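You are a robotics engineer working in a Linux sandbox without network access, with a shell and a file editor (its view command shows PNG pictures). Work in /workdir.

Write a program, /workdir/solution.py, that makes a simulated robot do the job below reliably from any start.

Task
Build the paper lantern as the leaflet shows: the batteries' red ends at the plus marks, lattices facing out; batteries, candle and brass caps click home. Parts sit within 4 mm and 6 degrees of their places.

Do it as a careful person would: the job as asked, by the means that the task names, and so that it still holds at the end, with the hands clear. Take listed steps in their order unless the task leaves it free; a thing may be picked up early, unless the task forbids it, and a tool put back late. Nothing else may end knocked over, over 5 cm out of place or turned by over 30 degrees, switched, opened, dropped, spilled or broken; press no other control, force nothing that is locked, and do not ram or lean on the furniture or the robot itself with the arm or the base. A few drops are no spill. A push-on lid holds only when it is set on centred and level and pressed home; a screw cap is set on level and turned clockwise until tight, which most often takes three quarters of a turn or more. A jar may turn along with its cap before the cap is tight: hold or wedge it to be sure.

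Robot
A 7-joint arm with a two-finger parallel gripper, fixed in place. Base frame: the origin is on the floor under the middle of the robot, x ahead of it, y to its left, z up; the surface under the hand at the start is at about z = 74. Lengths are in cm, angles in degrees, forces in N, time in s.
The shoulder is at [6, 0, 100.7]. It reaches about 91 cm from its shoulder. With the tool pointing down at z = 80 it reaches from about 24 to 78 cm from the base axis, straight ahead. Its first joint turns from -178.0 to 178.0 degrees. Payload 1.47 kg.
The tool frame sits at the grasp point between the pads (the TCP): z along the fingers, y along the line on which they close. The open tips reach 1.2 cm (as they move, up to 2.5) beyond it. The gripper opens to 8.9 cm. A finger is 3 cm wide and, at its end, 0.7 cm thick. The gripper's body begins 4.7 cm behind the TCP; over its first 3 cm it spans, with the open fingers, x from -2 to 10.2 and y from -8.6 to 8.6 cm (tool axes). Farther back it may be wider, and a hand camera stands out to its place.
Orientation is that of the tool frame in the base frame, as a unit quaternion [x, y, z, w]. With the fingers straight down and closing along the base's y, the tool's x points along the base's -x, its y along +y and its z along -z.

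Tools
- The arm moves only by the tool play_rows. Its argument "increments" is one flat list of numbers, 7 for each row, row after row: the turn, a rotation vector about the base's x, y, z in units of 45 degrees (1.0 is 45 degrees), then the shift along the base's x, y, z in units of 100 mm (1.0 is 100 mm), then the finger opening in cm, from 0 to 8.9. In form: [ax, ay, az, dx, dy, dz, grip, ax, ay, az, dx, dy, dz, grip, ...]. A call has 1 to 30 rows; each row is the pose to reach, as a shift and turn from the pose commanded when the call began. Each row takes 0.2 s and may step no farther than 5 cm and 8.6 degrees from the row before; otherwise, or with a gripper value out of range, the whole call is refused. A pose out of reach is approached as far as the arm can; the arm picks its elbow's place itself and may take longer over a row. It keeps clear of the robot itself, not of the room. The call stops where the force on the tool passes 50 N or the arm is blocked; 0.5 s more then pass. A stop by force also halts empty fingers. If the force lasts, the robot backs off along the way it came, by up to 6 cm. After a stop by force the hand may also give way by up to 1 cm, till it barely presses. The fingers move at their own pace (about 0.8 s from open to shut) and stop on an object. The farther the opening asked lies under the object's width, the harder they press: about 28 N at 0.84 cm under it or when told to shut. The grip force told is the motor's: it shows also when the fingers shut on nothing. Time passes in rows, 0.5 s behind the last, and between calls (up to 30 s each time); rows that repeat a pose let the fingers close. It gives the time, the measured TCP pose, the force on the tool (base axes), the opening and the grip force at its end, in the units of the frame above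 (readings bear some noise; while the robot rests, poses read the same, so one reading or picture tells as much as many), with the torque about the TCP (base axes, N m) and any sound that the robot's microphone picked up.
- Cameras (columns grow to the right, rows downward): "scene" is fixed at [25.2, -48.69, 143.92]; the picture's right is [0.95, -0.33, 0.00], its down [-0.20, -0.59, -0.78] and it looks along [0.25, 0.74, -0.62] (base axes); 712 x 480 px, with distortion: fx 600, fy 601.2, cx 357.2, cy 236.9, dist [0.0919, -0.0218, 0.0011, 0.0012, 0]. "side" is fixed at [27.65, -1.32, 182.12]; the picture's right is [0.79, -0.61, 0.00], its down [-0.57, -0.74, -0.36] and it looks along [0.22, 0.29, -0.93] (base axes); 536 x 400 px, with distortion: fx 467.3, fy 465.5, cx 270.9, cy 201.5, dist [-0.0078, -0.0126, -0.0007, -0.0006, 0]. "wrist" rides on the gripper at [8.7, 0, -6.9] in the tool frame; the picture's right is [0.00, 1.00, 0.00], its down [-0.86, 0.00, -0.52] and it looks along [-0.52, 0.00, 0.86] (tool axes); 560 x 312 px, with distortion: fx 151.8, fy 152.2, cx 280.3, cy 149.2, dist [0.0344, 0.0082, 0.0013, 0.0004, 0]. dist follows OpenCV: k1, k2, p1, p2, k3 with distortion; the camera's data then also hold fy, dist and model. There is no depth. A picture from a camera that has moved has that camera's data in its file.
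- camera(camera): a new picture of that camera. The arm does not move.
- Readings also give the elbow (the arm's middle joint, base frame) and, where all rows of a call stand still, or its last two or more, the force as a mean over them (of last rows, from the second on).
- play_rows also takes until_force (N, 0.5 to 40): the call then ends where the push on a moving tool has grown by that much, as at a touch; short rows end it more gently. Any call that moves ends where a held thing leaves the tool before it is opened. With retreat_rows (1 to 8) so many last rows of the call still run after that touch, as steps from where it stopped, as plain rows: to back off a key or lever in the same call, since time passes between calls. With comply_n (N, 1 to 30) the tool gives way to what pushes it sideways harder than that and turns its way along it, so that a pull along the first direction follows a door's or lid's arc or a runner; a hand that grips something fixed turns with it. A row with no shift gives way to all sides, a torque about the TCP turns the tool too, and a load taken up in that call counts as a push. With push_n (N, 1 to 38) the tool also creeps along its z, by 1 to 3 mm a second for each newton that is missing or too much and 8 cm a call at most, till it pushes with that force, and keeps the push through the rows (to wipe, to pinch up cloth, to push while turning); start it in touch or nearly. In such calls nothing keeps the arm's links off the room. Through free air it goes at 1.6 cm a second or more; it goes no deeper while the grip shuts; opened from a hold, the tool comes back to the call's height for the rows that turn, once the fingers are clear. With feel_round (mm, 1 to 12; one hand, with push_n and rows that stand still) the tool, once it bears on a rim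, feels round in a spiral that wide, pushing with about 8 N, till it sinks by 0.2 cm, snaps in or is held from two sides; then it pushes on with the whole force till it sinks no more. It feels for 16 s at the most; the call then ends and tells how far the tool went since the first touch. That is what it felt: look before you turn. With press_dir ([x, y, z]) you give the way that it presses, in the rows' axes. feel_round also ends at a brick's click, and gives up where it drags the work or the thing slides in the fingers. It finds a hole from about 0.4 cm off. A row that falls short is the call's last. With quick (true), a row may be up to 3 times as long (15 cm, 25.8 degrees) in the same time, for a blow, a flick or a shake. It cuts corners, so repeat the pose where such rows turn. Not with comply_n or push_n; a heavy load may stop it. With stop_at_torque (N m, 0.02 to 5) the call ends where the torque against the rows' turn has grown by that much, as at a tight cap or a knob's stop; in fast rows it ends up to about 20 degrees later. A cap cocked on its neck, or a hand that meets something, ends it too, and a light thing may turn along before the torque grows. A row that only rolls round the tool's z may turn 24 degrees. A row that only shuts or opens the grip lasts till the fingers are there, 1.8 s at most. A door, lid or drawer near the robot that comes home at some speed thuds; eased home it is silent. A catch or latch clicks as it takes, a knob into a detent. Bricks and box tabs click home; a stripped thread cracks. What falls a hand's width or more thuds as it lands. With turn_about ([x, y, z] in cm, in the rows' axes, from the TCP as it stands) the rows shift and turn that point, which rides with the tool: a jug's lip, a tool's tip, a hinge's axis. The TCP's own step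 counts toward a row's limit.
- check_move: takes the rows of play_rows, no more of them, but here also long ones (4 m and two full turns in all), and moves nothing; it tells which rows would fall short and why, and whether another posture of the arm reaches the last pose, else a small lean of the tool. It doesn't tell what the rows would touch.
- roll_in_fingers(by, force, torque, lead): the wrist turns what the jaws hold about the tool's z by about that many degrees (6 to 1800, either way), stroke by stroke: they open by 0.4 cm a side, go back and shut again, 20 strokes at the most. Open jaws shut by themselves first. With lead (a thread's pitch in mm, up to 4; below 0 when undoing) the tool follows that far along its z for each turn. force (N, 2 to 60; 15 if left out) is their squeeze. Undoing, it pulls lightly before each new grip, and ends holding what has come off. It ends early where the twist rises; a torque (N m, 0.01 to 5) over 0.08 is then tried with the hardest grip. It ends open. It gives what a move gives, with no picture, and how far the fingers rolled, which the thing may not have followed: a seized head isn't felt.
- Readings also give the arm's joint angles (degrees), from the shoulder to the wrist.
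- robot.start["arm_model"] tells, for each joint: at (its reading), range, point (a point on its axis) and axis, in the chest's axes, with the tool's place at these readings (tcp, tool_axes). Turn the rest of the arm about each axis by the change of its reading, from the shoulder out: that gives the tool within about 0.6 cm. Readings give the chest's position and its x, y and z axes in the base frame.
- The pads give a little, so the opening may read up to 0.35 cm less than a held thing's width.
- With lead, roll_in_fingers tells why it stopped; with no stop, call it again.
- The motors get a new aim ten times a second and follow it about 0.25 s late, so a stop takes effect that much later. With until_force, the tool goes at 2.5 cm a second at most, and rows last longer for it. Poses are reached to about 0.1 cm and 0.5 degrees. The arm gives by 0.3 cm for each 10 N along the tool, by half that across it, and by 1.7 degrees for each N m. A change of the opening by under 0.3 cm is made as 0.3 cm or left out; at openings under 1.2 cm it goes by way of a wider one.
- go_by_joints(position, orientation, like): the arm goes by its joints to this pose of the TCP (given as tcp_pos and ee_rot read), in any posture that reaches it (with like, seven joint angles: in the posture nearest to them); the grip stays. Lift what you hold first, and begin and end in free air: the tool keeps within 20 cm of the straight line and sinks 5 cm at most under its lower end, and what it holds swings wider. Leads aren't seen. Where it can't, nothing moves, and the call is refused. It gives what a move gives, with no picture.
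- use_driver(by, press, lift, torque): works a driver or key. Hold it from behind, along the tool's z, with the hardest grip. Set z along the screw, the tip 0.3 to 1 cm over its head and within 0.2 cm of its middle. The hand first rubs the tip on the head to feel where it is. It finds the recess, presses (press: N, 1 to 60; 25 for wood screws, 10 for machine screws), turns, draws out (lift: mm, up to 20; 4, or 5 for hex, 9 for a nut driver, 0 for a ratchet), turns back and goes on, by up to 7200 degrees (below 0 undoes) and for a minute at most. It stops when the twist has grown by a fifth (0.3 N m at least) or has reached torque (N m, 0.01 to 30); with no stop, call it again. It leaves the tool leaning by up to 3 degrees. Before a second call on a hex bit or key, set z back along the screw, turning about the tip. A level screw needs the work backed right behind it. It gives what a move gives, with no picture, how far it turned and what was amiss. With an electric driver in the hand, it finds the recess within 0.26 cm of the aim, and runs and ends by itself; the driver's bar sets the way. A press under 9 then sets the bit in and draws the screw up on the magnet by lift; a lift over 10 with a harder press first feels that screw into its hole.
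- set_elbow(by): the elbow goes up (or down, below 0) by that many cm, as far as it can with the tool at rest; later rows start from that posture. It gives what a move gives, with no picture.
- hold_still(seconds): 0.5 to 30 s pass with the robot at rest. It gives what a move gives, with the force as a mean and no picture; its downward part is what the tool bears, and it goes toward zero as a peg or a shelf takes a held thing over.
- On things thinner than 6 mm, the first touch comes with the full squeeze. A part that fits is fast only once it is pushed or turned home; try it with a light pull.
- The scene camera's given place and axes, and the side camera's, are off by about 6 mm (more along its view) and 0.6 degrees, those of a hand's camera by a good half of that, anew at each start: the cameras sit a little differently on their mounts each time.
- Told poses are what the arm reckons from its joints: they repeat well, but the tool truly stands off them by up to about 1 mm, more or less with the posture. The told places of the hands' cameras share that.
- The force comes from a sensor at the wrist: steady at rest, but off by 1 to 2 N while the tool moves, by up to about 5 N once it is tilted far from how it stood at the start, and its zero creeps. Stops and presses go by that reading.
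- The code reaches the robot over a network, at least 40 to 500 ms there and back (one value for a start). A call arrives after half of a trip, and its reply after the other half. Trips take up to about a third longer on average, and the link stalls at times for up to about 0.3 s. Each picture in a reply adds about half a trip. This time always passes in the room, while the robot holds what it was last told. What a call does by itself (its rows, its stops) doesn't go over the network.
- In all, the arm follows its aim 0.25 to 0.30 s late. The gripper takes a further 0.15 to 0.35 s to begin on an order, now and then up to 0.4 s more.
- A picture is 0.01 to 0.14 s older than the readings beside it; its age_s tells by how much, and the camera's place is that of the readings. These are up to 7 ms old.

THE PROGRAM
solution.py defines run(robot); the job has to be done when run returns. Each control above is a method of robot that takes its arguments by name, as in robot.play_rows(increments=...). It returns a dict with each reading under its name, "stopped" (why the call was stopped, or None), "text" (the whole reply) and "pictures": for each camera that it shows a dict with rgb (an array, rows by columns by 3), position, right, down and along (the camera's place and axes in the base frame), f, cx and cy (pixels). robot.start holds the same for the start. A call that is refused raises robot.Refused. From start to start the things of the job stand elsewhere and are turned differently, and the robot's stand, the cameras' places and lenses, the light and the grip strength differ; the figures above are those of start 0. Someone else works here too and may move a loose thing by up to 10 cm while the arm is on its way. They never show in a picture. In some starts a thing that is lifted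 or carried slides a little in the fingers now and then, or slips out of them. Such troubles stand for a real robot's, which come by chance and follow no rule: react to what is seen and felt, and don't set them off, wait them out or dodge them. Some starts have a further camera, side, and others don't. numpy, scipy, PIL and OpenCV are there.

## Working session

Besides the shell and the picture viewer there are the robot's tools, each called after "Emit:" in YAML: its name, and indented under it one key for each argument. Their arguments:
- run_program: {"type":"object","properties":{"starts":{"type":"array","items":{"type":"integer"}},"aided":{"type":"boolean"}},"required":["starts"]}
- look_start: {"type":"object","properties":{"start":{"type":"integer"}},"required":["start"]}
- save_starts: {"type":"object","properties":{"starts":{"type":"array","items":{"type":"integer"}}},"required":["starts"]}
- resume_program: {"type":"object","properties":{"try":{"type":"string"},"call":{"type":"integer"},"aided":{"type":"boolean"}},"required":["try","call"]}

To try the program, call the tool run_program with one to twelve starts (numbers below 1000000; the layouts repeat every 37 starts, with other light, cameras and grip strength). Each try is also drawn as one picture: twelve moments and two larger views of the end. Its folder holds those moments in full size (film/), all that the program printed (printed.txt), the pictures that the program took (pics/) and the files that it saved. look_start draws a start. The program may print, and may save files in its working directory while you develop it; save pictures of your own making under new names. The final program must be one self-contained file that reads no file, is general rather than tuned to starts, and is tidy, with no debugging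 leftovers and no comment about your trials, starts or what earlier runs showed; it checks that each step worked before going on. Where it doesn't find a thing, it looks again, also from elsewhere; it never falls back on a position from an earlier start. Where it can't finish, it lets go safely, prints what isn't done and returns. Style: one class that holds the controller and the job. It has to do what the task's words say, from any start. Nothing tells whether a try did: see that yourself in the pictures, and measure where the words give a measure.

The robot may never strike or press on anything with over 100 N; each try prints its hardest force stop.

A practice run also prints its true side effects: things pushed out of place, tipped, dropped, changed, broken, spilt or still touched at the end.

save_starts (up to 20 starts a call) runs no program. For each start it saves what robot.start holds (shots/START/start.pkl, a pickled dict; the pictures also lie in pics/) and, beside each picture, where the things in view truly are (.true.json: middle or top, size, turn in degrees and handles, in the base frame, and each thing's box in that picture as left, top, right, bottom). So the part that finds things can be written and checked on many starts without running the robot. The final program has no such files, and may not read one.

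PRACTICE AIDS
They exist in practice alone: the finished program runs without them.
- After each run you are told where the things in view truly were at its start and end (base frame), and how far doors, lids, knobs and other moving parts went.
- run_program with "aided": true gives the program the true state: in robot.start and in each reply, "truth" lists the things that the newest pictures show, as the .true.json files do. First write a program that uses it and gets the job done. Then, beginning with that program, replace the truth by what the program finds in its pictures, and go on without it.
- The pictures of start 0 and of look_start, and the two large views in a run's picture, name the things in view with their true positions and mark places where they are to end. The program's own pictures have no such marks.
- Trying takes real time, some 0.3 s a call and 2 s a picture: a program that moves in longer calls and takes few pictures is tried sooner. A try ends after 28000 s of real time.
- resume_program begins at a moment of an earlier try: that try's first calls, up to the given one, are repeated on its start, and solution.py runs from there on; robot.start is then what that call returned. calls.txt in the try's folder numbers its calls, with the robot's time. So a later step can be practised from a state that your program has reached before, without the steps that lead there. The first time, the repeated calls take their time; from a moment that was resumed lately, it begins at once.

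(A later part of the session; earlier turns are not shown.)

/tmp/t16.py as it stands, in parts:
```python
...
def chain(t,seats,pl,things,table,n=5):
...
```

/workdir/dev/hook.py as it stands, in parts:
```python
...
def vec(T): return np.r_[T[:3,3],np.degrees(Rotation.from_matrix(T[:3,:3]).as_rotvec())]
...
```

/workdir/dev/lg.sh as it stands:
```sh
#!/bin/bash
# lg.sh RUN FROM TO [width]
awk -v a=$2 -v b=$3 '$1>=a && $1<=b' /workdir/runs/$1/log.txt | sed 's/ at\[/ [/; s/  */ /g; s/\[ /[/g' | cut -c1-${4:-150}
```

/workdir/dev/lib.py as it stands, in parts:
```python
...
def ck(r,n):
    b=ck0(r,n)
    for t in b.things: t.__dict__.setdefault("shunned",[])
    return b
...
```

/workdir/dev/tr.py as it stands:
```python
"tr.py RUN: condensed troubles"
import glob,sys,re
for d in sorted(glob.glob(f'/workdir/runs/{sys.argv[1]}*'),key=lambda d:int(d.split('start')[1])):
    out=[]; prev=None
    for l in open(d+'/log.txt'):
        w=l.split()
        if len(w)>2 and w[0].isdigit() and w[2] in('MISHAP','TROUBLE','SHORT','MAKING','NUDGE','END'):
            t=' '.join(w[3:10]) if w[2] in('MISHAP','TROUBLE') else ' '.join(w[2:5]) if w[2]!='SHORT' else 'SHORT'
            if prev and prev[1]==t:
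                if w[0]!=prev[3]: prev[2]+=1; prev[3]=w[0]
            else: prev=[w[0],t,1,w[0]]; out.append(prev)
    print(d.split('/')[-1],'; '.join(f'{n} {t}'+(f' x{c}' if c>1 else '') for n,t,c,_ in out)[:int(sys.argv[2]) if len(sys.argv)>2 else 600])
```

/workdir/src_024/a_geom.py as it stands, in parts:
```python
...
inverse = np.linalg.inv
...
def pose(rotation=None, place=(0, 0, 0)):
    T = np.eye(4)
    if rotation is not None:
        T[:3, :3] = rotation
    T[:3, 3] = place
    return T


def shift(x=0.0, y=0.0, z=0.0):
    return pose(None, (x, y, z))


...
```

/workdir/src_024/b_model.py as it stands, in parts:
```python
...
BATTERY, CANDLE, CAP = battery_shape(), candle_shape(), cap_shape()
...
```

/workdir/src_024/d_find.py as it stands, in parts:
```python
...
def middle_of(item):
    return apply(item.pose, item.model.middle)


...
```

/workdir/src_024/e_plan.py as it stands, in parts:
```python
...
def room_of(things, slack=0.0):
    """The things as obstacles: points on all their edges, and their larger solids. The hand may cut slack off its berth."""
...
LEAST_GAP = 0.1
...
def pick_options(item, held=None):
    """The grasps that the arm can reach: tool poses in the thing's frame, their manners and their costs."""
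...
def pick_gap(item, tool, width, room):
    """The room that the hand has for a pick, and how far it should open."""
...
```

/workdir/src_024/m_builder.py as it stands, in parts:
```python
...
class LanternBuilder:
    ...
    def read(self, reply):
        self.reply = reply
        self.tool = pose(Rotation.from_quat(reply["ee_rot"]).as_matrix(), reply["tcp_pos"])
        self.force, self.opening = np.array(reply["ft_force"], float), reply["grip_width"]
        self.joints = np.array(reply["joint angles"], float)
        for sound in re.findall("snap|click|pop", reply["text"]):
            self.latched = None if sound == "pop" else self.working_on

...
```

```bash
cd /workdir
python dev/tr.py 024 420; dev/lg.sh 024_start17 128 162 190; sed -n '137,151p' runs/024_start17/calls.log | cut -c1-210
```

```text
024_start17 139 a candle slipped out of the fingers; 150 SHORT; 157 there is no way to take a x7; 182 END cpu 47
024_start18 364 the fingers met something at a rail; 376 MAKING ROOM rail; 532 a cap slipped out of the fingers; 620 END cpu 85
024_start19 161 there is no way to take a x8; 190 END cpu 43
024_start21 85 the fingers did not get hold of; 103 a battery slipped out of the fingers; 667 a panel met something over its grooves; 670 a panel has slid in the fingers; 711 a panel met something over its grooves x6; 1068 END cpu 148
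024_start22 426 a rail does not sit in its; 486 the fingers met something at a cap; 658 END cpu 80
024_start23 140 a battery did not go into its; 527 a cap slipped out of the fingers x2; 661 there is no way to take a x7; 688 END cpu 95
024_start24 517 END cpu 61
024_start25 412 the fingers met something at a cap; 540 a cap slipped out of the fingers; 556 there is no way for the hand; 611 END cpu 83
024_start26 205 a post slipped out of the fingers; 286 a post was not found again x4; 446 SHORT x2; 448 the arm did not get where it; 494 a post was not found again x2; 544 END cpu 143
024_start27 525 END cpu 60
024_start28 395 a rail does not sit in its; 415 a rail could not be made out x6; 710 SHORT x2; 712 the arm did not get where it; 770 a rail could not be made out; 771 END cpu 246
024_start29 54 a battery slipped out of the fingers; 482 a cap slipped out of the fingers; 564 END cpu 67
129 305s --- candle cpu 34
133 310s locate #43 candle s0.76 c1.00 n404 [62.18 -4.22 75.5 ] new 0.83 alone 0.86 0.2 up 0.00 [0.18 -0.22 0.01]
133 310s plan candle None cost 6.5 open 4.8 gap 0.51 tilt 22/58 [-1.35 -0.83 2.61 -131.68 -37.12 -87.99]
135 315s locate #44 candle s0.69 c0.93 n612 [62.17 -4.2 75.52] new 0.58 alone 0.70 0.8 up 0.00 [-0.01 0.02 0.01]
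139 326s TROUBLE a candle slipped out of the fingers
139 326s --- candle cpu 35
143 332s found #45 candle s0.51 c0.46 n92 [47.27 -10.9 77.77]
147 340s locate #46 candle s0.55 c0.40 n3 [47.36 -11.44 75.53] new 0.00 alone 0.92 2.3 up -0.02 [0.09 -0.53 -2.24]
150 347s SHORT stopped in row 7: the held thing left the tool; the commanded pose is now the measured one [1.2 1.7] [-16.8 40.1 2.8 70.4 -0.8 84.6 3.4]
153 350s found #47 candle s0.50 c0.70 n433 [70.93 -12.51 75.49]
157 357s locate #48 candle s0.69 c0.70 n389 [70.97 -12.49 75.49] new 0.70 alone 0.76 0.2 up -0.00 [0.04 0.02 -0. ]
157 357s TROUBLE there is no way to take a candle
157 357s --- candle cpu 39
161 364s locate #49 candle s0.71 c0.90 n384 [70.98 -12.49 75.49] new 0.68 alone 0.68 0.1 up 0.00 [0.01 -0.01 0. ]
161 364s TROUBLE there is no way to take a candle
161 364s --- candle cpu 41
137 320.8 play_rows 14r g4.8 {'until_force': 5} [62.65, -4.18, 77.1] F [0.0, 0.1, 0.0] T [-0.03, 0.0, 0.02] w 4.77 0.1 [-9, 52, 8, 71, -7, 80, 0] 
138 323.4 play_rows 2r g2.1  [62.66, -4.18, 77.11] F [-0.1, 0.2, 0.1] T [-0.05, 0.0, 0.02] w 3.01 27.5 [-9, 52, 8, 71, -7, 80, 0] mean force: [-0.1, 0.15, 0.08]
139 326.0 play_rows 5r g2.1  [62.65, -4.16, 80.79] F [0.1, 0.1, -0.3] T [-0.04, 0.02, 0.03] w 2.48 16.4 [-9, 49, 8, 70, -7, 84, 0] 
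140 328.9 play_rows 9r g2.1  [62.95, 11.29, 93.41] F [0.0, 0.1, -0.1] T [-0.03, 0.0, 0.02] w 2.48 16.5 [3, 38, 14, 68, -11, 90, -8] 
141 None camera  {'camera': 'wrist'} None F None T None w None None [] 
142 332.3 play_rows 8r g2.1  [62.44, -15.89, 89.08] F [0.2, 0.2, -0.1] T [-0.05, 0.03, 0.03] w 2.48 15.6 [-19, 40, 5, 71, -2, 84, 5] 
143 None camera  {'camera': 'wrist'} None F None T None w None None [] 
144 336.3 play_rows 6r g2.1  [45.32, -10.37, 87.06] F [0.0, 0.1, 0.0] T [-0.02, 0.0, 0.0] w 2.48 15.9 [-20, -4, 6, 138, 0, 46, 0] 
145 None camera  {'camera': 'wrist'} None F None T None w None None [] 
146 339.6 play_rows 8r g2.1  [41.23, -5.78, 85.57] F [0.0, 0.0, -0.1] T [-0.01, 0.0, 0.0] w 2.48 16.1 [-14, -11, 5, 149, 1, 42, -41] 
147 None camera  {'camera': 'wrist'} None F None T None w None None [] 
148 344.0 play_rows 9r g2.1  [62.94, 11.32, 93.41] F [0.1, 0.1, -0.1] T [-0.02, 0.02, 0.01] w 2.48 15.6 [5, 38, 12, 69, -10, 90, -9] 
149 None camera  {'camera': 'wrist'} None F None T None w None None [] 
150 347.0 play_rows 8r g2.1  [62.72, -14.73, 89.23] F [0.3, 0.2, 0.2] T [-0.04, 0.03, 0.03] w 2.08 0.0 [-17, 40, 3, 70, -1, 85, 3] heard: thud | stopped in row 7: the held thing left the tool; the commanded pos
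151 348.4 go_by_joints  {'position': [62.72, -14.73, 89.23], 'like': [-14.557940547563957, 40.1, 0.0, 70.4, 0.0, 84.6, 2.9607430230161125], 'orientation': [0.9798402990458226, -0.15097539301624407, -0.128978978
```

```bash
cd /workdir && dev/lg.sh 024_start19 112 166 170; cat > dev/t33.py <<'E'
exec(open('/workdir/dev/t16.py').read())
def why(run,n,model,step,pick=0):
    b=ck(run,n); t=[t for t in b.things if t.model is model and t.carrier is not b.plinth][pick]; oth=[o for o in b.things if o is not t]
    print(run,middle_of(t),t.pose[:3,2],'moves',t.moves,'inland',cv2.pointPolygonTest(b.table,tuple(middle_of(t)[:2]),True))
    for o in oth:
        d=np.linalg.norm(room_of([o]).points-middle_of(t),axis=1).min()
        if d<11: print('  near',o.model.name,round(d,1),middle_of(o),vec(inverse(o.pose)@shift(*middle_of(t)))[:3])
    g,m,c=pick_options(t); room=room_of(oth)
    gs=np.array([pick_gap(t,t.pose@g[k],m[k].width,room)[0] for k in range(len(g))]); print('  options',len(g),'free',(gs>=LEAST_GAP).sum())
    seats=[s for s in dict(b.steps)[step] if s.part is None]
    print(chain(t,seats,b.plinth,b.things,b.table)[0])
    return b,t
if __name__=='__main__':
    why('024_start17',161,CANDLE,'candle'); why('024_start19',165,CANDLE,'candle'); why('024_start23',665,CAP,'brass caps')
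E
python dev/t33.py
```

```text
114 232s hold #41 candle s0.72 c0.51 n243 [79.23 2.27 79.2 ] [-0.05 0.02 1.71] | alt 0.72 n243 [-0.08 0.05 1.8 ] 2.95
116 235s hold #42 candle s0.74 c0.53 n243 [70.04 -4.06 78.55] [-0.02 0.02 0.24] | alt 0.74 n242 [-0.04 0.04 0.16] 2.95
121 245s --- candle cpu 31
125 248s locate #43 candle s0.81 c0.94 n410 [70.14 -3.89 75.5 ] new 0.86 alone 0.87 0.1 up -0.00 [0.14 0.11 -0. ]
125 248s plan candle None cost 0.5 open 4.8 gap 0.50 tilt 0/0 [-1.4 0.43 2.6 118.21 -17.53 118.21]
127 252s locate #44 candle s0.76 c0.95 n634 [70.14 -3.9 75.48] new 0.67 alone 0.68 0.3 up -0.00 [0.01 -0.01 -0.01]
132 260s hold #45 candle s0.70 c0.54 n249 [70.07 -4. 79.12] [-0.1 0. 1.8] | alt 0.70 n249 [-0.11 0.02 1.87] 2.95
134 262s hold #46 candle s0.67 c0.54 n249 [70.01 -4.06 78.59] [-0.01 0. 0.17] | alt 0.68 n248 [-0.02 0.02 -0.3 ] 2.95
139 272s --- candle cpu 33
143 276s locate #47 candle s0.82 c0.94 n407 [70.19 -4.25 75.49] new 0.89 alone 0.89 0.1 up -0.00 [0.19 -0.25 -0.01]
143 276s plan candle None cost 0.5 open 4.8 gap 0.50 tilt 0/0 [-1.4 0.43 2.6 118.21 -17.53 118.21]
145 279s locate #48 candle s0.76 c0.94 n631 [70.2 -4.25 75.49] new 0.65 alone 0.66 0.2 up 0.00 [0.01 0. -0. ]
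150 288s hold #49 candle s0.71 c0.54 n218 [70.15 -4.3 79.18] [-0.09 0.01 1.54] | alt 0.72 n218 [-0.11 0.03 1.54] 2.92
152 289s hold #50 candle s0.73 c0.54 n218 [70.01 -4.01 78.49] [-0.01 0.01 0.05] | alt 0.72 n218 [-0.02 0.01 0. ] 2.92
157 299s --- candle cpu 34
161 303s locate #51 candle s0.82 c0.95 n408 [70.16 -4.24 75.49] new 0.89 alone 0.89 0.0 up -0.00 [0.16 -0.24 -0.01]
161 303s TROUBLE there is no way to take a candle
161 303s --- candle cpu 35
165 309s locate #52 candle s0.66 c0.94 n402 [70.11 -4.2 75.52] new 0.69 alone 0.76 0.4 up -0.00 [-0.05 0.04 0.03]
165 309s TROUBLE there is no way to take a candle
165 309s --- candle cpu 37
024_start17 [ 70.98 -12.49  75.49] [0.49 0.87 0.  ] moves 1 inland 31.35374076504196
  near leaflet 1.8 [ 81.4  -13.98  86.55] [ 1.21 -3.05  1.49]
  options 496 free 0
cand r66 NONE(1s) at[ 69.95 -14.33  75.49] z[0.49 0.87 0.  ]
024_start19 [70.11 -4.2  75.52] [ 1.  0. -0.] moves 3 inland 10.783854503895629
  near mat of the posts 8.4 [61.89 21.63 75.4 ] [ 22.8  -14.67   0.72]
  options 279 free 251
cand r64 NONE(1s) at[68.01 -4.2  75.52] z[ 1.  0. -0.]
024_start23 [ 4.31 44.01 74.82] [ 1.   -0.02  0.  ] moves 0 inland 3.156560155254276
  near mat of the panels 1.0 [22.93 50.51 75.1 ] [ -9.26 -17.41   0.02]
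  options 145 free 0
cap r44 NONE(0s) at[ 3.41 44.02 74.82] z[ 1.   -0.02  0.  ]
```

```bash
cd /workdir && dev/lg.sh 024_start28 372 416 185 | grep -v swayed; dev/lg.sh 024_start22 412 432 185 | grep -E "check|locate"
```

```text
373 807s hold #126 rail s0.78 c1.00 n428 [60.48 8.37 79.08] err[-0.12 0.07 -0.02] yaw0 t180 [-0.01 0.02 -0.26] | alt 0.78 n428 [-0.02 0.02 -0.28] 2.0
375 812s hold #127 rail s0.75 c1.00 n427 [44.11 32.38 94.16] err[-0.09 -0.02 -0.04] yaw-0 t179 [-0.01 0. 0.09] | alt 0.75 n427 [-0.01 0. 0.08] 2.0
375 812s plinth #128 plinth s0.51 c0.63 n2485 [48.67 28.4 75.99] err[-0.03 -0. -0.01] yaw-0 t0 1 [0.07 0.04 0.02] 0.1 [0.02 0.01 0.09]
377 818s probe [0 0] 0.07 [-0.09 -0.06 -0.19] [0.02 -0.01 0.07] [-0.4 0.2 2.2]
378 820s lowered 0.77 [-0.3 -0.2 1.2]
380 830s lowered 0.43 [-0.2 0.2 0.5]
381 832s lowered H0.44 [-0.6 0.2 0.8]
383 841s lowered 0.12 [-1.1 0.4 6.6]
384 842s lowered H0.11 [-1.7 -0.4 12.9]
387 846s plinth #129 plinth s0.54 c0.59 n2509 [48.64 28.47 75.96] err[-0.06 0.07 -0.04] yaw0 t0 1 [-0.03 0.07 -0.02] 0.2 [0.02 0.01 0.08]
387 846s check #130 rail s0.79 c1.00 n368 [44.25 32.54 89.66] err[-0.05 0.04 -0.04] yaw0 t178 0.67 [0.08 0.07 0.26] [0.72 0.7 0.79 0.67 0.69 0.71]
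391 852s plinth #131 plinth s0.56 c0.76 n3949 [48.6 28.46 75.96] err[-0.1 0.06 -0.04] yaw0 t0 1 [-0.03 -0.01 -0.01] -0.0 [0.01 0.01 0.08]
391 852s check #132 rail s0.74 c1.00 n653 [44.15 32.52 89.59] err[-0.15 0.02 -0.11] yaw0 t178 0.53 [0.02 0.06 0.19] [0.74 0.74 0.75 0.74 0.69 0.65]
395 858s locate #133 rail s0.73 c1.00 n1020 [44.26 32.54 89.69] err[-0.04 0.04 -0.01] yaw0 t178 new 0.73 alone 0.77 0.8 up -1.00 [0.11 0.02 0.1 ]
395 858s plinth #134 plinth s0.55 c0.67 n4889 [48.66 28.46 75.96] err[-0.04 0.06 -0.04] yaw0 t0 1 [0.06 0.01 -0.01] -0.1 [0.01 0.01 0.06]
395 858s check #135 rail s0.73 c1.00 n1005 [44.26 32.53 89.67] err[-0.04 0.03 -0.03] yaw0 t178 0.67 [0.06 0.06 0.27] [0.73 0.73 0.73 0.73 0.65 0.57]
395 858s MISHAP a rail does not sit in its place
395 858s TROUBLE a rail does not sit in its place
395 858s --- upper rails cpu 55
399 864s locate #136 rail s0.71 c0.99 n91 [43.01 31.68 78.06] err[-1.29 -0.82 -11.64] yaw1 t178 new 0.80 alone 0.81 5.2 up 0.08 [-1.25 -0.86 -11.62]
403 874s found #137 rail s0.58 c0.73 n121 [54.45 17.42 75.71] err[-10.25 6.12 0.31] yaw1 t180
407 887s locate #138 rail s0.25 c0.27 n1061 [54.61 16.84 74.98] err[-10.09 5.54 -0.42] yaw0 t180 new 0.32 alone 0.41 3.0 up -0.90 [0.16 -0.58 -0.72]
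411 898s found #139 rail s0.49 c1.00 n409 [31.66 9.18 73.9 ] err[-13.04 -14.82 -15.5 ] yaw-3 t0
415 907s locate #140 rail s0.34 c0.55 n975 [31.06 9.77 73.91] err[-13.64 -14.23 -15.49] yaw-3 t0 new 0.43 alone 0.44 0.4 up -0.87 [-0.6 0.59 0.01]
415 907s TROUBLE a rail could not be made out
415 907s --- upper rails cpu 71
416 841s check #130 rail s0.82 c0.95 n362 [49.41 10.59 89.95] err[0.01 0.09 0.25] yaw0 t178 0.7 [0.07 0.08 0.55] [0.77 0.82 0.82 0.75 0.78 0.76]
422 848s check #132 rail s0.80 c1.00 n631 [49.35 10.44 89.74] err[-0.05 -0.06 0.04] yaw0 t178 0.84 [0.11 0. 0.34] [0.74 0.76 0.8 0.76 0.76 0.66]
426 853s locate #133 rail s0.73 c1.00 n942 [49.42 10.54 89.71] err[0.02 0.04 0.01] yaw0 t178 new 0.73 alone 0.76 0.9 up -1.00 [0.08 0.1 -0.03]
426 853s check #135 rail s0.73 c1.00 n944 [49.42 10.52 89.71] err[0.02 0.02 0.01] yaw0 t178 0.6 [0.07 0.03 0.31] [0.73 0.72 0.73 0.72 0.67 0.66]
430 859s locate #136 rail s0.76 c1.00 n836 [49.32 10.54 89.66] err[-0.08 0.04 -0.04] yaw0 t178 new 0.80 alone 0.79 1.5 up -1.00 [-0.1 -0.01 -0.05]
432 864s locate #137 rail s0.73 c1.00 n1245 [49.36 10.53 89.66] err[-0.04 0.03 -0.04] yaw0 t178 new 0.75 alone 0.77 0.9 up -1.00 [0.04 -0. 0. ]
```

```bash
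cd /workdir && grep -E "^[0-9]+ [0-9]+s ---" runs/024_start21/log.txt | awk '{print $1,$4,$5}' | tr '\n' ';' | cut -c1-700; echo; dev/lg.sh 024_start21 655 716 175 | grep -v "plinth #"
```

```text
26 batteries cpu;45 batteries cpu;74 batteries cpu;85 batteries cpu;103 batteries cpu;147 batteries cpu;187 batteries cpu;228 batteries cpu;270 batteries cpu;310 batteries cpu;351 batteries cpu;391 batteries cpu;434 batteries cpu;474 batteries cpu;506 batteries cpu;534 candle cpu;553 candle cpu;580 posts cpu;597 posts cpu;614 posts cpu;631 posts cpu;651 cream panels;697 cream panels;741 red panels;792 red panels;840 lower rails;860 lower rails;880 upper rails;904 upper rails;930 brass caps;959 brass caps;986 brass caps;1015 brass caps;1047 roof cpu;

655 1387s refit #182 cream panel s0.54 c1.00 n556 [19.65 67.45 80.69] err[-0.75 0.85 -0.01] yaw0 t0 0.54 [-0.07 0.29 -0.01] [0.62 -0.68 0.27]
655 1387s plan cream panel ('cream panels', 1) cost 1.8 open 2.4 gap 0.60 tilt 1/0 [0. 0. 9.77 0. 180. 0. ]
657 1390s refit #183 cream panel s0.56 c1.00 n767 [19.65 67.4 80.68] err[-0.75 0.8 -0.02] yaw-1 t0 0.71 [0. -0.05 -0.01] [-0.75 -0.22 -0.61]
662 1400s hold #184 cream panel s0.25 c0.71 n271 [19.61 67.51 84.4 ] err[-0.79 0.91 -0. ] yaw0 t1 [0. -0.01 0.47] | alt 0.28 n274 [-0.06 -0.02 -0.32] 0.6
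665 1410s hold #185 cream panel s0.22 c0.81 n270 [45.5 41.66 97.66] err[0.9 -0.64 -0.04] yaw0 t0 [0.05 0. -0.2 ] | alt 0.37 n280 [0.05 -0.17 1.76] 0.6
665 1410s slid #186 cream panel s0.37 c0.85 n280 [45.6 41.59 97.84] err[1. -0.71 0.14] yaw0 t0 [0.05 -0.17 1.76]
667 1414s MISHAP a panel met something over its grooves
667 1414s replan ('cream panels', 0) cost 0.5 tilt 2 [38.52 32.1 86.41]
670 1422s hold #188 cream panel s0.36 c0.75 n283 [38.52 32.12 97.75] err[-1.08 0.82 0.15] yaw0 t3 [-0. -0.03 0.38] | alt 0.37 n289 [0.06 -0.07 0.57] 0.6
670 1422s MISHAP a panel has slid in the fingers
670 1422s replan None cost 0.1 tilt 3 [69.92 -4. 83.58]
673 1430s hold #190 cream panel s0.35 c0.85 n284 [69.88 -3.97 82.92] err[1.28 0.03 0.12] yaw-0 t3 [0.03 -0.02 0.13] | alt 0.35 n289 [0.06 -0.04 0.21] 0.6
681 1444s squared #191 cream panel s0.68 c0.80 n263 [68.8 -3.95 82.92] err[0. 0.05 0.02] yaw0 t0 [0.92 -0.01 0.01 0.39 -0.07 0.32]
681 1444s replan ('cream panels', 0) cost 0.5 tilt 2 [37.6 32.64 86.56]
684 1453s hold #192 cream panel s0.53 c0.62 n275 [38.28 32.16 97.69] err[-0.22 0.16 -0.01] yaw1 t2 [0.1 -0.04 0.72] | alt 0.60 n276 [0.18 -0.15 0.53] 0.6
686 1459s corner A 0 -0.01 [-5.05 -0.03 11.39 5.79 -0.02 12.54] [-0.4 0.3 -0.8] [-0.06, -0.06, 0.0]
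688 1463s corner B 0 [-5.44 0.02 11.45 5.45 0.05 11.96] [-0.3 0.6 1. ] [-0.15, -0.18, 0.02] True
691 1469s corner B 0.09 [-5.61 0.02 11.37 5.29 0.11 11.43] [-0.2 0.5 -0.6] [-0.08, -0.03, 0.01] False
694 1482s lowered 0.11 [-1.6 0.9 0.6]
697 1486s check #195 cream panel s0.77 c1.00 n186 [38.23 32. 82.71] err[-0.27 -0. 0.01] yaw0 t0 0.23 [-0.06 -0.1 0.01] [0.77 0.73 0.75 0.78 0.23 0.34]
697 1486s --- cream panels cpu 121
699 1491s refit #196 cream panel s0.59 c1.00 n161 [14.59 62.42 80.7 ] err[-0.71 0.62 -0. ] yaw-0 t0 0.59 [0. 0.02 -0. ] [-0.14 0.13 -0.01]
699 1491s plan cream panel ('cream panels', 1) cost 1.2 open 2.4 gap 0.60 tilt 0/0 [0. 0. 9.77 0. 180. 0. ]
701 1493s refit #197 cream panel s0.67 c1.00 n370 [14.66 62.43 80.69] err[-0.64 0.63 -0.01] yaw-0 t0 0.73 [0.06 0.01 -0.01] [0.15 -0.38 -0.22]
706 1504s hold #198 cream panel s0.35 c0.73 n279 [14.67 62.52 84.51] err[-0.63 0.72 0.01] yaw0 t0 [0. -0.03 0.41] | alt 0.48 n283 [0.04 -0.23 0.52] 0.6
706 1504s slid #199 cream panel s0.48 c0.71 n283 [14.64 62.55 84.71] err[-0.66 0.75 0.21] yaw1 t0 [0.04 -0.23 0.52]
709 1513s hold #200 cream panel s0.40 c0.80 n290 [45.42 41.81 97.69] err[0.62 -0.49 0.29] yaw-1 t1 [-0.04 -0.03 -0.35] | alt 0.41 n291 [0.01 -0.06 -0.19] 0.6
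711 1518s MISHAP a panel met something over its grooves
711 1518s replan ('cream panels', 1) cost 3.4 tilt 1 [45.59 41.79 86.23]
713 1520s hold #202 cream panel s0.43 c0.80 n290 [45.57 41.85 97.74] err[0.67 -0.45 0.24] yaw-0 t2 [0.01 -0.01 -0.07] | alt 0.43 n291 [0.02 -0.01 -0.03] 0.6
715 1524s MISHAP a panel met something over its grooves
715 1524s replan None cost 0.0 tilt 1 [69.96 -4. 83.42]
```

```bash
cd /workdir && dev/lg.sh 024_start21 1 30 150 | grep -E "mat of the panels"; dev/lg.sh 024_start21 75 235 175 | grep -E "plan|TROUB|locate|found" | cut -c1-165 | head -34
```

```text
9 16s found #2 mat of the panels s0.39 c0.61 n1225 [19.16 57.4 75.13]
26 57s refit #7 mat of the panels s0.39 c0.83 n1791 [19.12 56.78 75.1 ] 0.38 [-0.05 -0.62 0. ] [-0. -0.02 -0.11]
78 185s locate #32 battery s0.79 c1.00 n339 [78.26 6.12 74.68] err[-0.04 0.22 -0.02] yaw-0 t165 new 0.78 alone 0.82 0.4 up 0.00 [0.05 0.03 0. ]
78 185s plan battery None cost 2.2 open 3.2 gap 0.60 tilt 7/0 [-2.23 -0.08 0.29 -1.68 97.49 1.47]
80 189s locate #33 battery s0.80 c1.00 n505 [78.26 6.11 74.68] err[-0.04 0.21 -0.02] yaw-0 t165 new 0.84 alone 0.85 0.1 up 0.00 [0. -0. -0.]
85 200s TROUBLE the fingers did not get hold of a battery
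89 206s locate #34 battery s0.04 c0.00 n321 [78.27 5.38 74.68] err[-7.23 4.18 -0.02] yaw-1 t61 new 0.03 alone 0.04 10.0 up 0.00 [0.01 -0.73 -0. ]
93 213s found #35 battery s0.83 c1.00 n294 [85.57 1.33 74.68] err[0.07 0.13 -0.02] yaw-0 t61
97 220s locate #36 battery s0.80 c1.00 n346 [85.59 1.35 74.7 ] err[0.09 0.15 -0. ] yaw-0 t61 new 0.78 alone 0.81 0.4 up 0.00 [0.02 0.02 0.02]
97 220s plan battery None cost 5.5 open 3.2 gap 0.60 tilt 22/7 [-2.3 0.08 1.81 1.86 112.49 -1.25]
99 225s locate #37 battery s0.77 c1.00 n499 [85.6 1.32 74.69] err[0.1 0.12 -0.01] yaw-0 t61 new 0.82 alone 0.86 0.7 up 0.00 [0. -0.03 -0.01]
103 234s TROUBLE a battery slipped out of the fingers
107 241s found #38 battery s0.84 c1.00 n197 [83.9 2.32 74.68] err[-0. 0.12 -0.02] yaw0 t61
111 247s locate #39 battery s0.88 c1.00 n300 [83.95 2.34 74.68] err[0.05 0.14 -0.02] yaw-0 t61 new 0.87 alone 0.87 0.1 up -0.00 [0.05 0.02 0. ]
111 247s plan battery None cost 4.8 open 3.2 gap 0.60 tilt 23/7 [-2.3 0.11 0.31 148.35 -3.6 99.12]
114 257s locate #40 battery s0.63 c0.93 n449 [83.95 2.34 74.68] err[0.05 0.14 -0.02] yaw-0 t61 new 0.14 alone 0.84 2.2 up 0.00 [-0. 0. -0.]
119 267s found #41 battery s0.78 c1.00 n197 [83.91 2.34 74.68] err[0.01 0.14 -0.02] yaw0 t61
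123 273s locate #42 battery s0.85 c1.00 n300 [83.94 2.35 74.69] err[0.04 0.15 -0.01] yaw0 t61 new 0.85 alone 0.86 0.2 up -0.00 [0.03 0.01 0.01]
123 273s plan battery None cost 4.8 open 3.2 gap 0.60 tilt 23/7 [-2.3 0.18 0.31 147.57 -5.63 98.61]
126 283s locate #43 battery s0.62 c0.93 n449 [83.94 2.35 74.69] err[0.04 0.15 -0.01] yaw0 t61 new 0.16 alone 0.84 1.9 up -0.00 [-0. 0. -0.]
131 293s found #44 battery s0.77 c1.00 n197 [83.91 2.33 74.68] err[0.01 0.13 -0.02] yaw0 t61
135 299s locate #45 battery s0.80 c1.00 n318 [83.94 2.34 74.69] err[0.04 0.14 -0.01] yaw-0 t61 new 0.78 alone 0.83 0.2 up -0.00 [0.02 0.01 0.01]
135 299s plan battery None cost 4.8 open 3.2 gap 0.60 tilt 23/7 [-2.3 0.06 0.31 148.96 -1.96 99.53]
138 309s locate #46 battery s0.59 c0.93 n467 [83.94 2.34 74.69] err[0.04 0.14 -0.01] yaw-0 t61 new 0.14 alone 0.85 1.9 up -0.00 [-0. -0. -0.]
143 319s found #47 battery s0.74 c1.00 n197 [83.92 2.36 74.68] err[0.02 0.16 -0.02] yaw0 t61
147 325s locate #48 battery s0.85 c1.00 n300 [83.94 2.35 74.69] err[0.04 0.15 -0.01] yaw-0 t61 new 0.85 alone 0.81 0.1 up 0.00 [0.01 -0. 0.01]
151 331s locate #49 battery s0.88 c1.00 n300 [83.93 2.35 74.69] err[0.03 0.15 -0.01] yaw-0 t61 new 0.87 alone 0.87 0.1 up 0.00 [-0. -0.01 -0. ]
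151 331s plan battery None cost 4.8 open 3.2 gap 0.60 tilt 22/7 [-2.3 0.02 0.31 149.4 -0.73 99.83]
154 340s locate #50 battery s0.64 c0.93 n449 [83.93 2.35 74.69] err[0.03 0.15 -0.01] yaw-0 t61 new 0.15 alone 0.83 1.9 up 0.00 [-0. -0. -0.]
159 350s found #51 battery s0.74 c1.00 n197 [83.92 2.35 74.68] err[0.02 0.15 -0.02] yaw-0 t61
163 356s locate #52 battery s0.88 c1.00 n301 [83.96 2.35 74.68] err[0.06 0.15 -0.02] yaw-0 t61 new 0.87 alone 0.87 0.1 up -0.00 [0.04 -0. 0. ]
163 356s plan battery None cost 4.8 open 3.2 gap 0.60 tilt 23/7 [-2.3 0.12 0.31 148.27 -3.8 99.07]
166 366s locate #53 battery s0.63 c0.93 n450 [83.96 2.35 74.68] err[0.06 0.15 -0.02] yaw-0 t61 new 0.14 alone 0.84 2.2 up -0.00 [-0. 0. -0.]
171 376s found #54 battery s0.72 c1.00 n197 [83.93 2.36 74.68] err[0.03 0.16 -0.02] yaw-0 t61
175 382s locate #55 battery s0.81 c1.00 n300 [83.95 2.36 74.69] err[0.05 0.16 -0.01] yaw-0 t61 new 0.86 alone 0.87 0.2 up 0.00 [0.01 0.01 0.01]
175 382s plan battery None cost 4.8 open 3.2 gap 0.60 tilt 22/7 [-2.3 0.03 0.31 149.37 -0.82 99.81]
```

```bash
cd /workdir && sed -n '79p;81,85p;100,103p;112,113p' runs/024_start21/calls.log | cut -c1-330; for r in "23 120 141" "25 408 412" "25 540 560" "22 482 486" "18 360 364"; do set -- $r; echo "-- $1"; dev/lg.sh 024_start$1 $2 $3 165 | grep -v "plinth #" | uniq -f2 | head -12; done
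```

```text
79 189.2 play_rows 5r g3.2  [77.87, 5.53, 79.88] F [-0.5, -0.1, -0.2] T [0.01, -0.07, 0.0] w 3.2 0.0 [12, 63, -20, 50, 26, 66, -67] 
81 191.4 play_rows 1r g3.2  [77.86, 5.5, 79.88] F [-0.2, -0.1, -0.2] T [0.01, -0.02, 0.0] w 3.2 0.1 [12, 63, -20, 50, 26, 66, -67] 
82 194.6 play_rows 11r g3.2 {'until_force': 5} [78.08, 5.84, 76.94] F [0.0, 0.0, 0.1] T [-0.02, -0.01, 0.0] w 3.2 0.0 [12, 66, -19, 49, 26, 64, -67] 
83 196.6 play_rows 2r g0.5  [78.07, 5.82, 76.92] F [-0.3, -0.1, -0.2] T [0.01, -0.05, 0.01] w 0.6 0.1 [12, 66, -19, 49, 26, 64, -67] mean force: [-0.14, -0.13, -0.08]
84 198.5 play_rows 2r g3.2  [78.07, 5.82, 76.92] F [-0.1, 0.0, -0.1] T [-0.01, -0.01, 0.01] w 3.2 0.0 [12, 66, -19, 49, 26, 64, -67] mean force: [-0.13, -0.11, -0.1]
85 199.9 play_rows 2r g3.2  [77.86, 5.48, 79.8] F [0.2, -0.4, -0.3] T [0.05, 0.04, 0.02] w 3.2 0.1 [11, 63, -19, 50, 26, 66, -67] 
100 226.9 play_rows 1r g3.2  [83.0, 2.83, 79.82] F [-1.0, 0.2, -1.1] T [-0.06, -0.17, 0.03] w 3.2 0.1 [26, 69, -42, 56, 33, 47, 24] 
101 229.9 play_rows 10r g3.2 {'until_force': 5} [84.02, 2.21, 76.98] F [-0.9, 0.1, -0.7] T [-0.05, -0.15, 0.04] w 3.2 0.0 [22, 75, -41, 49, 33, 48, 25] 
102 231.9 play_rows 2r g0.5  [84.01, 2.21, 76.97] F [-1.1, 0.0, -0.8] T [-0.06, -0.19, 0.04] w 1.4 20.1 [22, 75, -41, 49, 33, 48, 25] mean force: [-1.03, 0.09, -0.85]
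103 234.1 play_rows 5r g0.5  [83.99, 2.18, 80.73] F [-1.0, 0.0, -1.0] T [-0.04, -0.18, 0.03] w 0.6 0.1 [22, 71, -42, 50, 32, 50, 25] stopped in row 5: the held thing left the tool; the commanded pose is now the measured one
112 253.5 play_rows 19r g3.2  [81.3, 0.85, 85.78] F [-1.0, 0.0, -1.0] T [-0.04, -0.17, 0.03] w 3.2 0.0 [15, 54, -21, 63, 9, 48, -100] 
113 256.7 play_rows 11r g3.2  [82.69, 3.1, 79.7] F [-0.8, 0.0, -1.1] T [-0.05, -0.17, 0.04] w 3.2 0.1 [12, 61, -12, 59, -4, 42, -140] 
-- 23
120 217s probe [-0.09 0.29] 0.76 [-0.22 0.07 -0.01] [-0.05 0.04 -0. ] [-0.5 -0.1 0.7]
123 221s probe [-0.24 0.18] 0.78 [-0.37 0.01 -0.01] [-0.06 0.08 0. ] [-0.6 -0.3 0.5]
126 224s probe [-0.3 0. ] 0.76 [-0.26 -0.03 -0.01] [0.01 0.03 -0. ] [-0.3 0. 0.9]
129 228s probe [-0.24 -0.18] 0.74 [-0.37 0.01 -0.01] [0.04 0.04 -0. ] [-0.4 0.4 1.2]
132 232s probe [-0.09 -0.29] 0.68 [-0.37 0.01 -0.01] [0. 0.08 -0. ] [-0.3 -0.1 -0.3]
135 236s probe [0.09 -0.29] 0.66 [-0.33 0.11 -0.01] [-0.03 0.11 0. ] [-0.5 0.1 0.5]
138 240s probe [0.24 -0.18] 0.68 [-0.37 0.01 -0.01] [-0.04 0.01 -0. ] [-0.5 -0.1 0.8]
140 242s MISHAP a battery did not go into its seat
140 242s replan None cost 0.0 tilt 0 [53.92 41.95 76.98]
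-- 25
409 816s locate #135 cap s0.61 c1.00 n216 [34.86 43.05 75.71] new 0.61 alone 0.67 0.4 up 1.00 [-0.01 0.01 0. ]
412 820s TROUBLE the fingers met something at a cap
412 820s --- brass caps cpu 61
-- 25
540 1028s MISHAP a cap slipped out of the fingers
540 1028s TROUBLE a cap slipped out of the fingers
540 1028s --- brass caps cpu 73
544 1033s found #168 cap s0.66 c0.97 n73 [41.58 42.59 74.9 ]
549 1045s locate #169 cap s0.63 c1.00 n144 [41.6 42.53 74.9 ] new 0.55 alone 0.71 0.4 up 1.00 [0.01 -0.06 -0. ]
549 1045s plan cap ('brass caps', 0) cost 6.0 open 3.4 gap 0.20 tilt 30/30 [0.06 0.11 3.11 139.3 80.43 -37.33]
551 1052s locate #170 cap s0.61 c1.00 n215 [41.59 42.54 74.9 ] new 0.56 alone 0.58 0.5 up 1.00 [-0. 0. 0.]
556 1060s hold #171 cap s0.57 c0.94 n61 [41.61 42.5 78.62] [0.01 -0. -0.1 ] | alt 0.62 n59 [0.01 -0.08 -7.91] 1.57
556 1060s MISHAP there is no way for the hand
556 1060s replan ('brass caps', 0) cost 2.1 tilt 30 [37.97 26.39 93.17]
556 1060s MISHAP there is no way for the hand
556 1060s replan ('brass caps', 0) cost 2.3 tilt 30 [37.83 26.47 93.17]
-- 22
483 984s locate #151 cap s0.46 c0.97 n184 [41.66 20.31 74.9 ] new 0.45 alone 0.57 1.8 up 1.00 [0.03 -0.02 0. ]
486 990s TROUBLE the fingers met something at a cap
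486 990s --- brass caps cpu 65
-- 18
361 732s locate #119 rail s0.75 c1.00 n1557 [39.29 -29.45 75.41] err[-0.01 0.05 0.01] yaw0 t180 new 0.83 alone 0.84 0.2 up -1.00 [0.01 -0.01 0.01]
364 737s TROUBLE the fingers met something at a rail
364 737s --- upper rails cpu 46
```

```bash
cd /workdir && dev/lg.sh 024_start23 70 92 175 | grep -v "plinth #" | head -9; echo; sed -n '410,412p' runs/024_start25/calls.log | cut -c1-260;  dev/lg.sh 024_start25 404 408 175 | grep plan; sed -n '484,486p' runs/024_start22/calls.log | cut -c1-260; dev/lg.sh 024_start22 476 482 175 | grep plan; sed -n '362,364p' runs/024_start18/calls.log | cut -c1-260; dev/lg.sh 024_start18 355 392 175 | grep -E "plan|MAKING"; dev/lg.sh 024_start25 557 580 160 | grep -E "plan|TROUB|hold"
```

```text
73 148s pressed True -0.09 [-1.9 -1.7 9.1] 0.0
74 150s --- batteries cpu 28
78 160s locate #32 battery s0.76 c1.00 n321 [70.07 -16.02 74.69] err[-0.03 -0.02 -0.01] yaw0 t0 new 0.74 alone 0.74 0.1 up -0.00 [0.07 -0.02 0.01]
78 160s plan battery ('batteries', 1) cost 1.7 open 3.2 gap 0.12 tilt 0/1 [-2.16 0.62 -0. 12.54 89.36 -12.54]
80 163s locate #33 battery s0.78 c1.00 n477 [70.08 -16.03 74.69] err[-0.02 -0.03 -0.01] yaw0 t0 new 0.84 alone 0.85 0.2 up -0.00 [0.01 -0.01 -0. ]
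85 171s hold #34 battery s0.66 c0.85 n115 [70.06 -15.92 78.4 ] err[-0.04 0.08 0.1 ] yaw0 t0 [0.09 0.02 0.74] | alt 0.70 n107 [-0.04 0.22 -1.11] 1.37
88 178s hold #35 battery s0.60 c0.77 n110 [44.37 25.18 81.68] err[0.17 -0.12 0.18] yaw-1 t7 [0.04 0.01 0.44] | alt 0.66 n104 [-0.07 0.2 -0.22] 1.32
90 182s probe [0 0] 0.66 [0.02 -0.26 -0.27] [-0.06 -0. 0. ] [-0.1 -0.2 0.8]

410 817.1 play_rows 1r g2.3  [33.58, 43.44, 80.55] F [-0.4, -0.5, -0.4] T [0.06, -0.08, -0.01] w 2.32 0.0 [35, 23, 25, 119, -20, 40, -84] 
411 819.3 play_rows 11r g2.3 {'until_force': 5} [33.7, 43.52, 78.28] F [-0.8, -0.8, 0.7] T [0.09, -0.12, -0.01] w 2.27 0.1 [36, 26, 23, 119, -22, 37, -82] stopped in row 8: the force on the tool changed by as much as was asked; the commanded pose now lies on t
412 820.4 play_rows 2r g2.3  [33.5, 43.42, 80.59] F [-0.6, -0.7, -0.4] T [0.1, -0.1, -0.01] w 2.32 0.1 [35, 22, 25, 119, -20, 40, -84] 
406 802s plan cap None cost 2.9 open 2.3 gap 0.45 tilt 3/0 [1.32 0.35 2.69 177.12 23.32 -11.61]
484 986.2 play_rows 1r g3.4  [41.62, 20.28, 79.68] F [-0.2, 0.6, -1.0] T [-0.09, -0.06, 0.02] w 3.39 0.1 [39, 6, -10, 142, 3, 32, -68] 
485 989.0 play_rows 11r g3.4 {'until_force': 5} [41.67, 20.33, 77.23] F [-1.1, 0.8, 0.7] T [-0.03, -0.07, 0.04] w 3.39 0.0 [39, 11, -9, 142, 4, 27, -69] stopped in row 11: the force on the tool changed by as much as was asked; the commanded pose now lies on th
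486 990.2 play_rows 2r g3.4  [41.72, 20.31, 79.65] F [-0.2, 0.8, -0.9] T [-0.1, -0.1, 0.02] w 3.39 0.2 [39, 7, -9, 141, 3, 32, -68] 
481 980s plan cap ('brass caps', 1) cost 1.6 open 3.4 gap 0.20 tilt 0/0 [0. 0. 2.7 166.3 68.88 0. ]
362 733.9 play_rows 1r g3.8  [39.21, -29.43, 80.57] F [-0.1, -0.5, -0.3] T [0.05, 0.01, 0.02] w 3.79 0.1 [-40, 10, -2, 134, 1, 36, 56] 
363 736.2 play_rows 11r g3.8 {'until_force': 5} [39.28, -29.48, 78.38] F [-0.1, -0.5, 0.2] T [0.03, 0.01, 0.02] w 3.79 0.6 [-40, 14, -2, 134, 1, 32, 55] stopped in row 8: the force on the tool changed by as much as was asked; the commanded pose now lies on the
364 737.3 play_rows 2r g3.8  [39.25, -29.42, 80.54] F [-0.1, -0.5, -0.4] T [0.06, 0.03, 0.02] w 3.79 0.0 [-40, 10, -2, 134, 1, 35, 56] 
358 725s plan rail ('upper rails', 1) cost 0.7 open 3.8 gap 0.60 tilt 0/0 [-0. 0. -2.15 0. 0. 180. ]
376 754s MAKING ROOM rail rail
380 767s plan rail None cost 2.5 open 2.7 gap 0.55 tilt 0/0 [1.9 0. -2.3 0. -0. -0. ]
558 1064s hold #172 cap s0.89 c1.00 n66 [16.04 50.07 78.95] [0.09 -0. -0.2 ] | alt 0.89 n65 [0.09 -0.01 -0.78] 1.57
567 1076s plan cap ('brass caps', 0) cost 1.1 open 3.4 gap 0.20 tilt 0/0 [0. 0. 2.7 166.3 68.88 0. ]
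574 1087s hold #175 cap s0.79 c0.85 n71 [15.97 50.38 79.46] [-0.01 -0.02 0.2 ] | alt 0.85 n72 [0.05 -0.1 0.57] 1.68
576 1090s hold #176 cap s0.53 c0.76 n71 [37.86 26.3 95.15] [-0.07 -0.02 0.09] | alt 0.59 n72 [0.01 -0.1 0.3 ] 1.68
```

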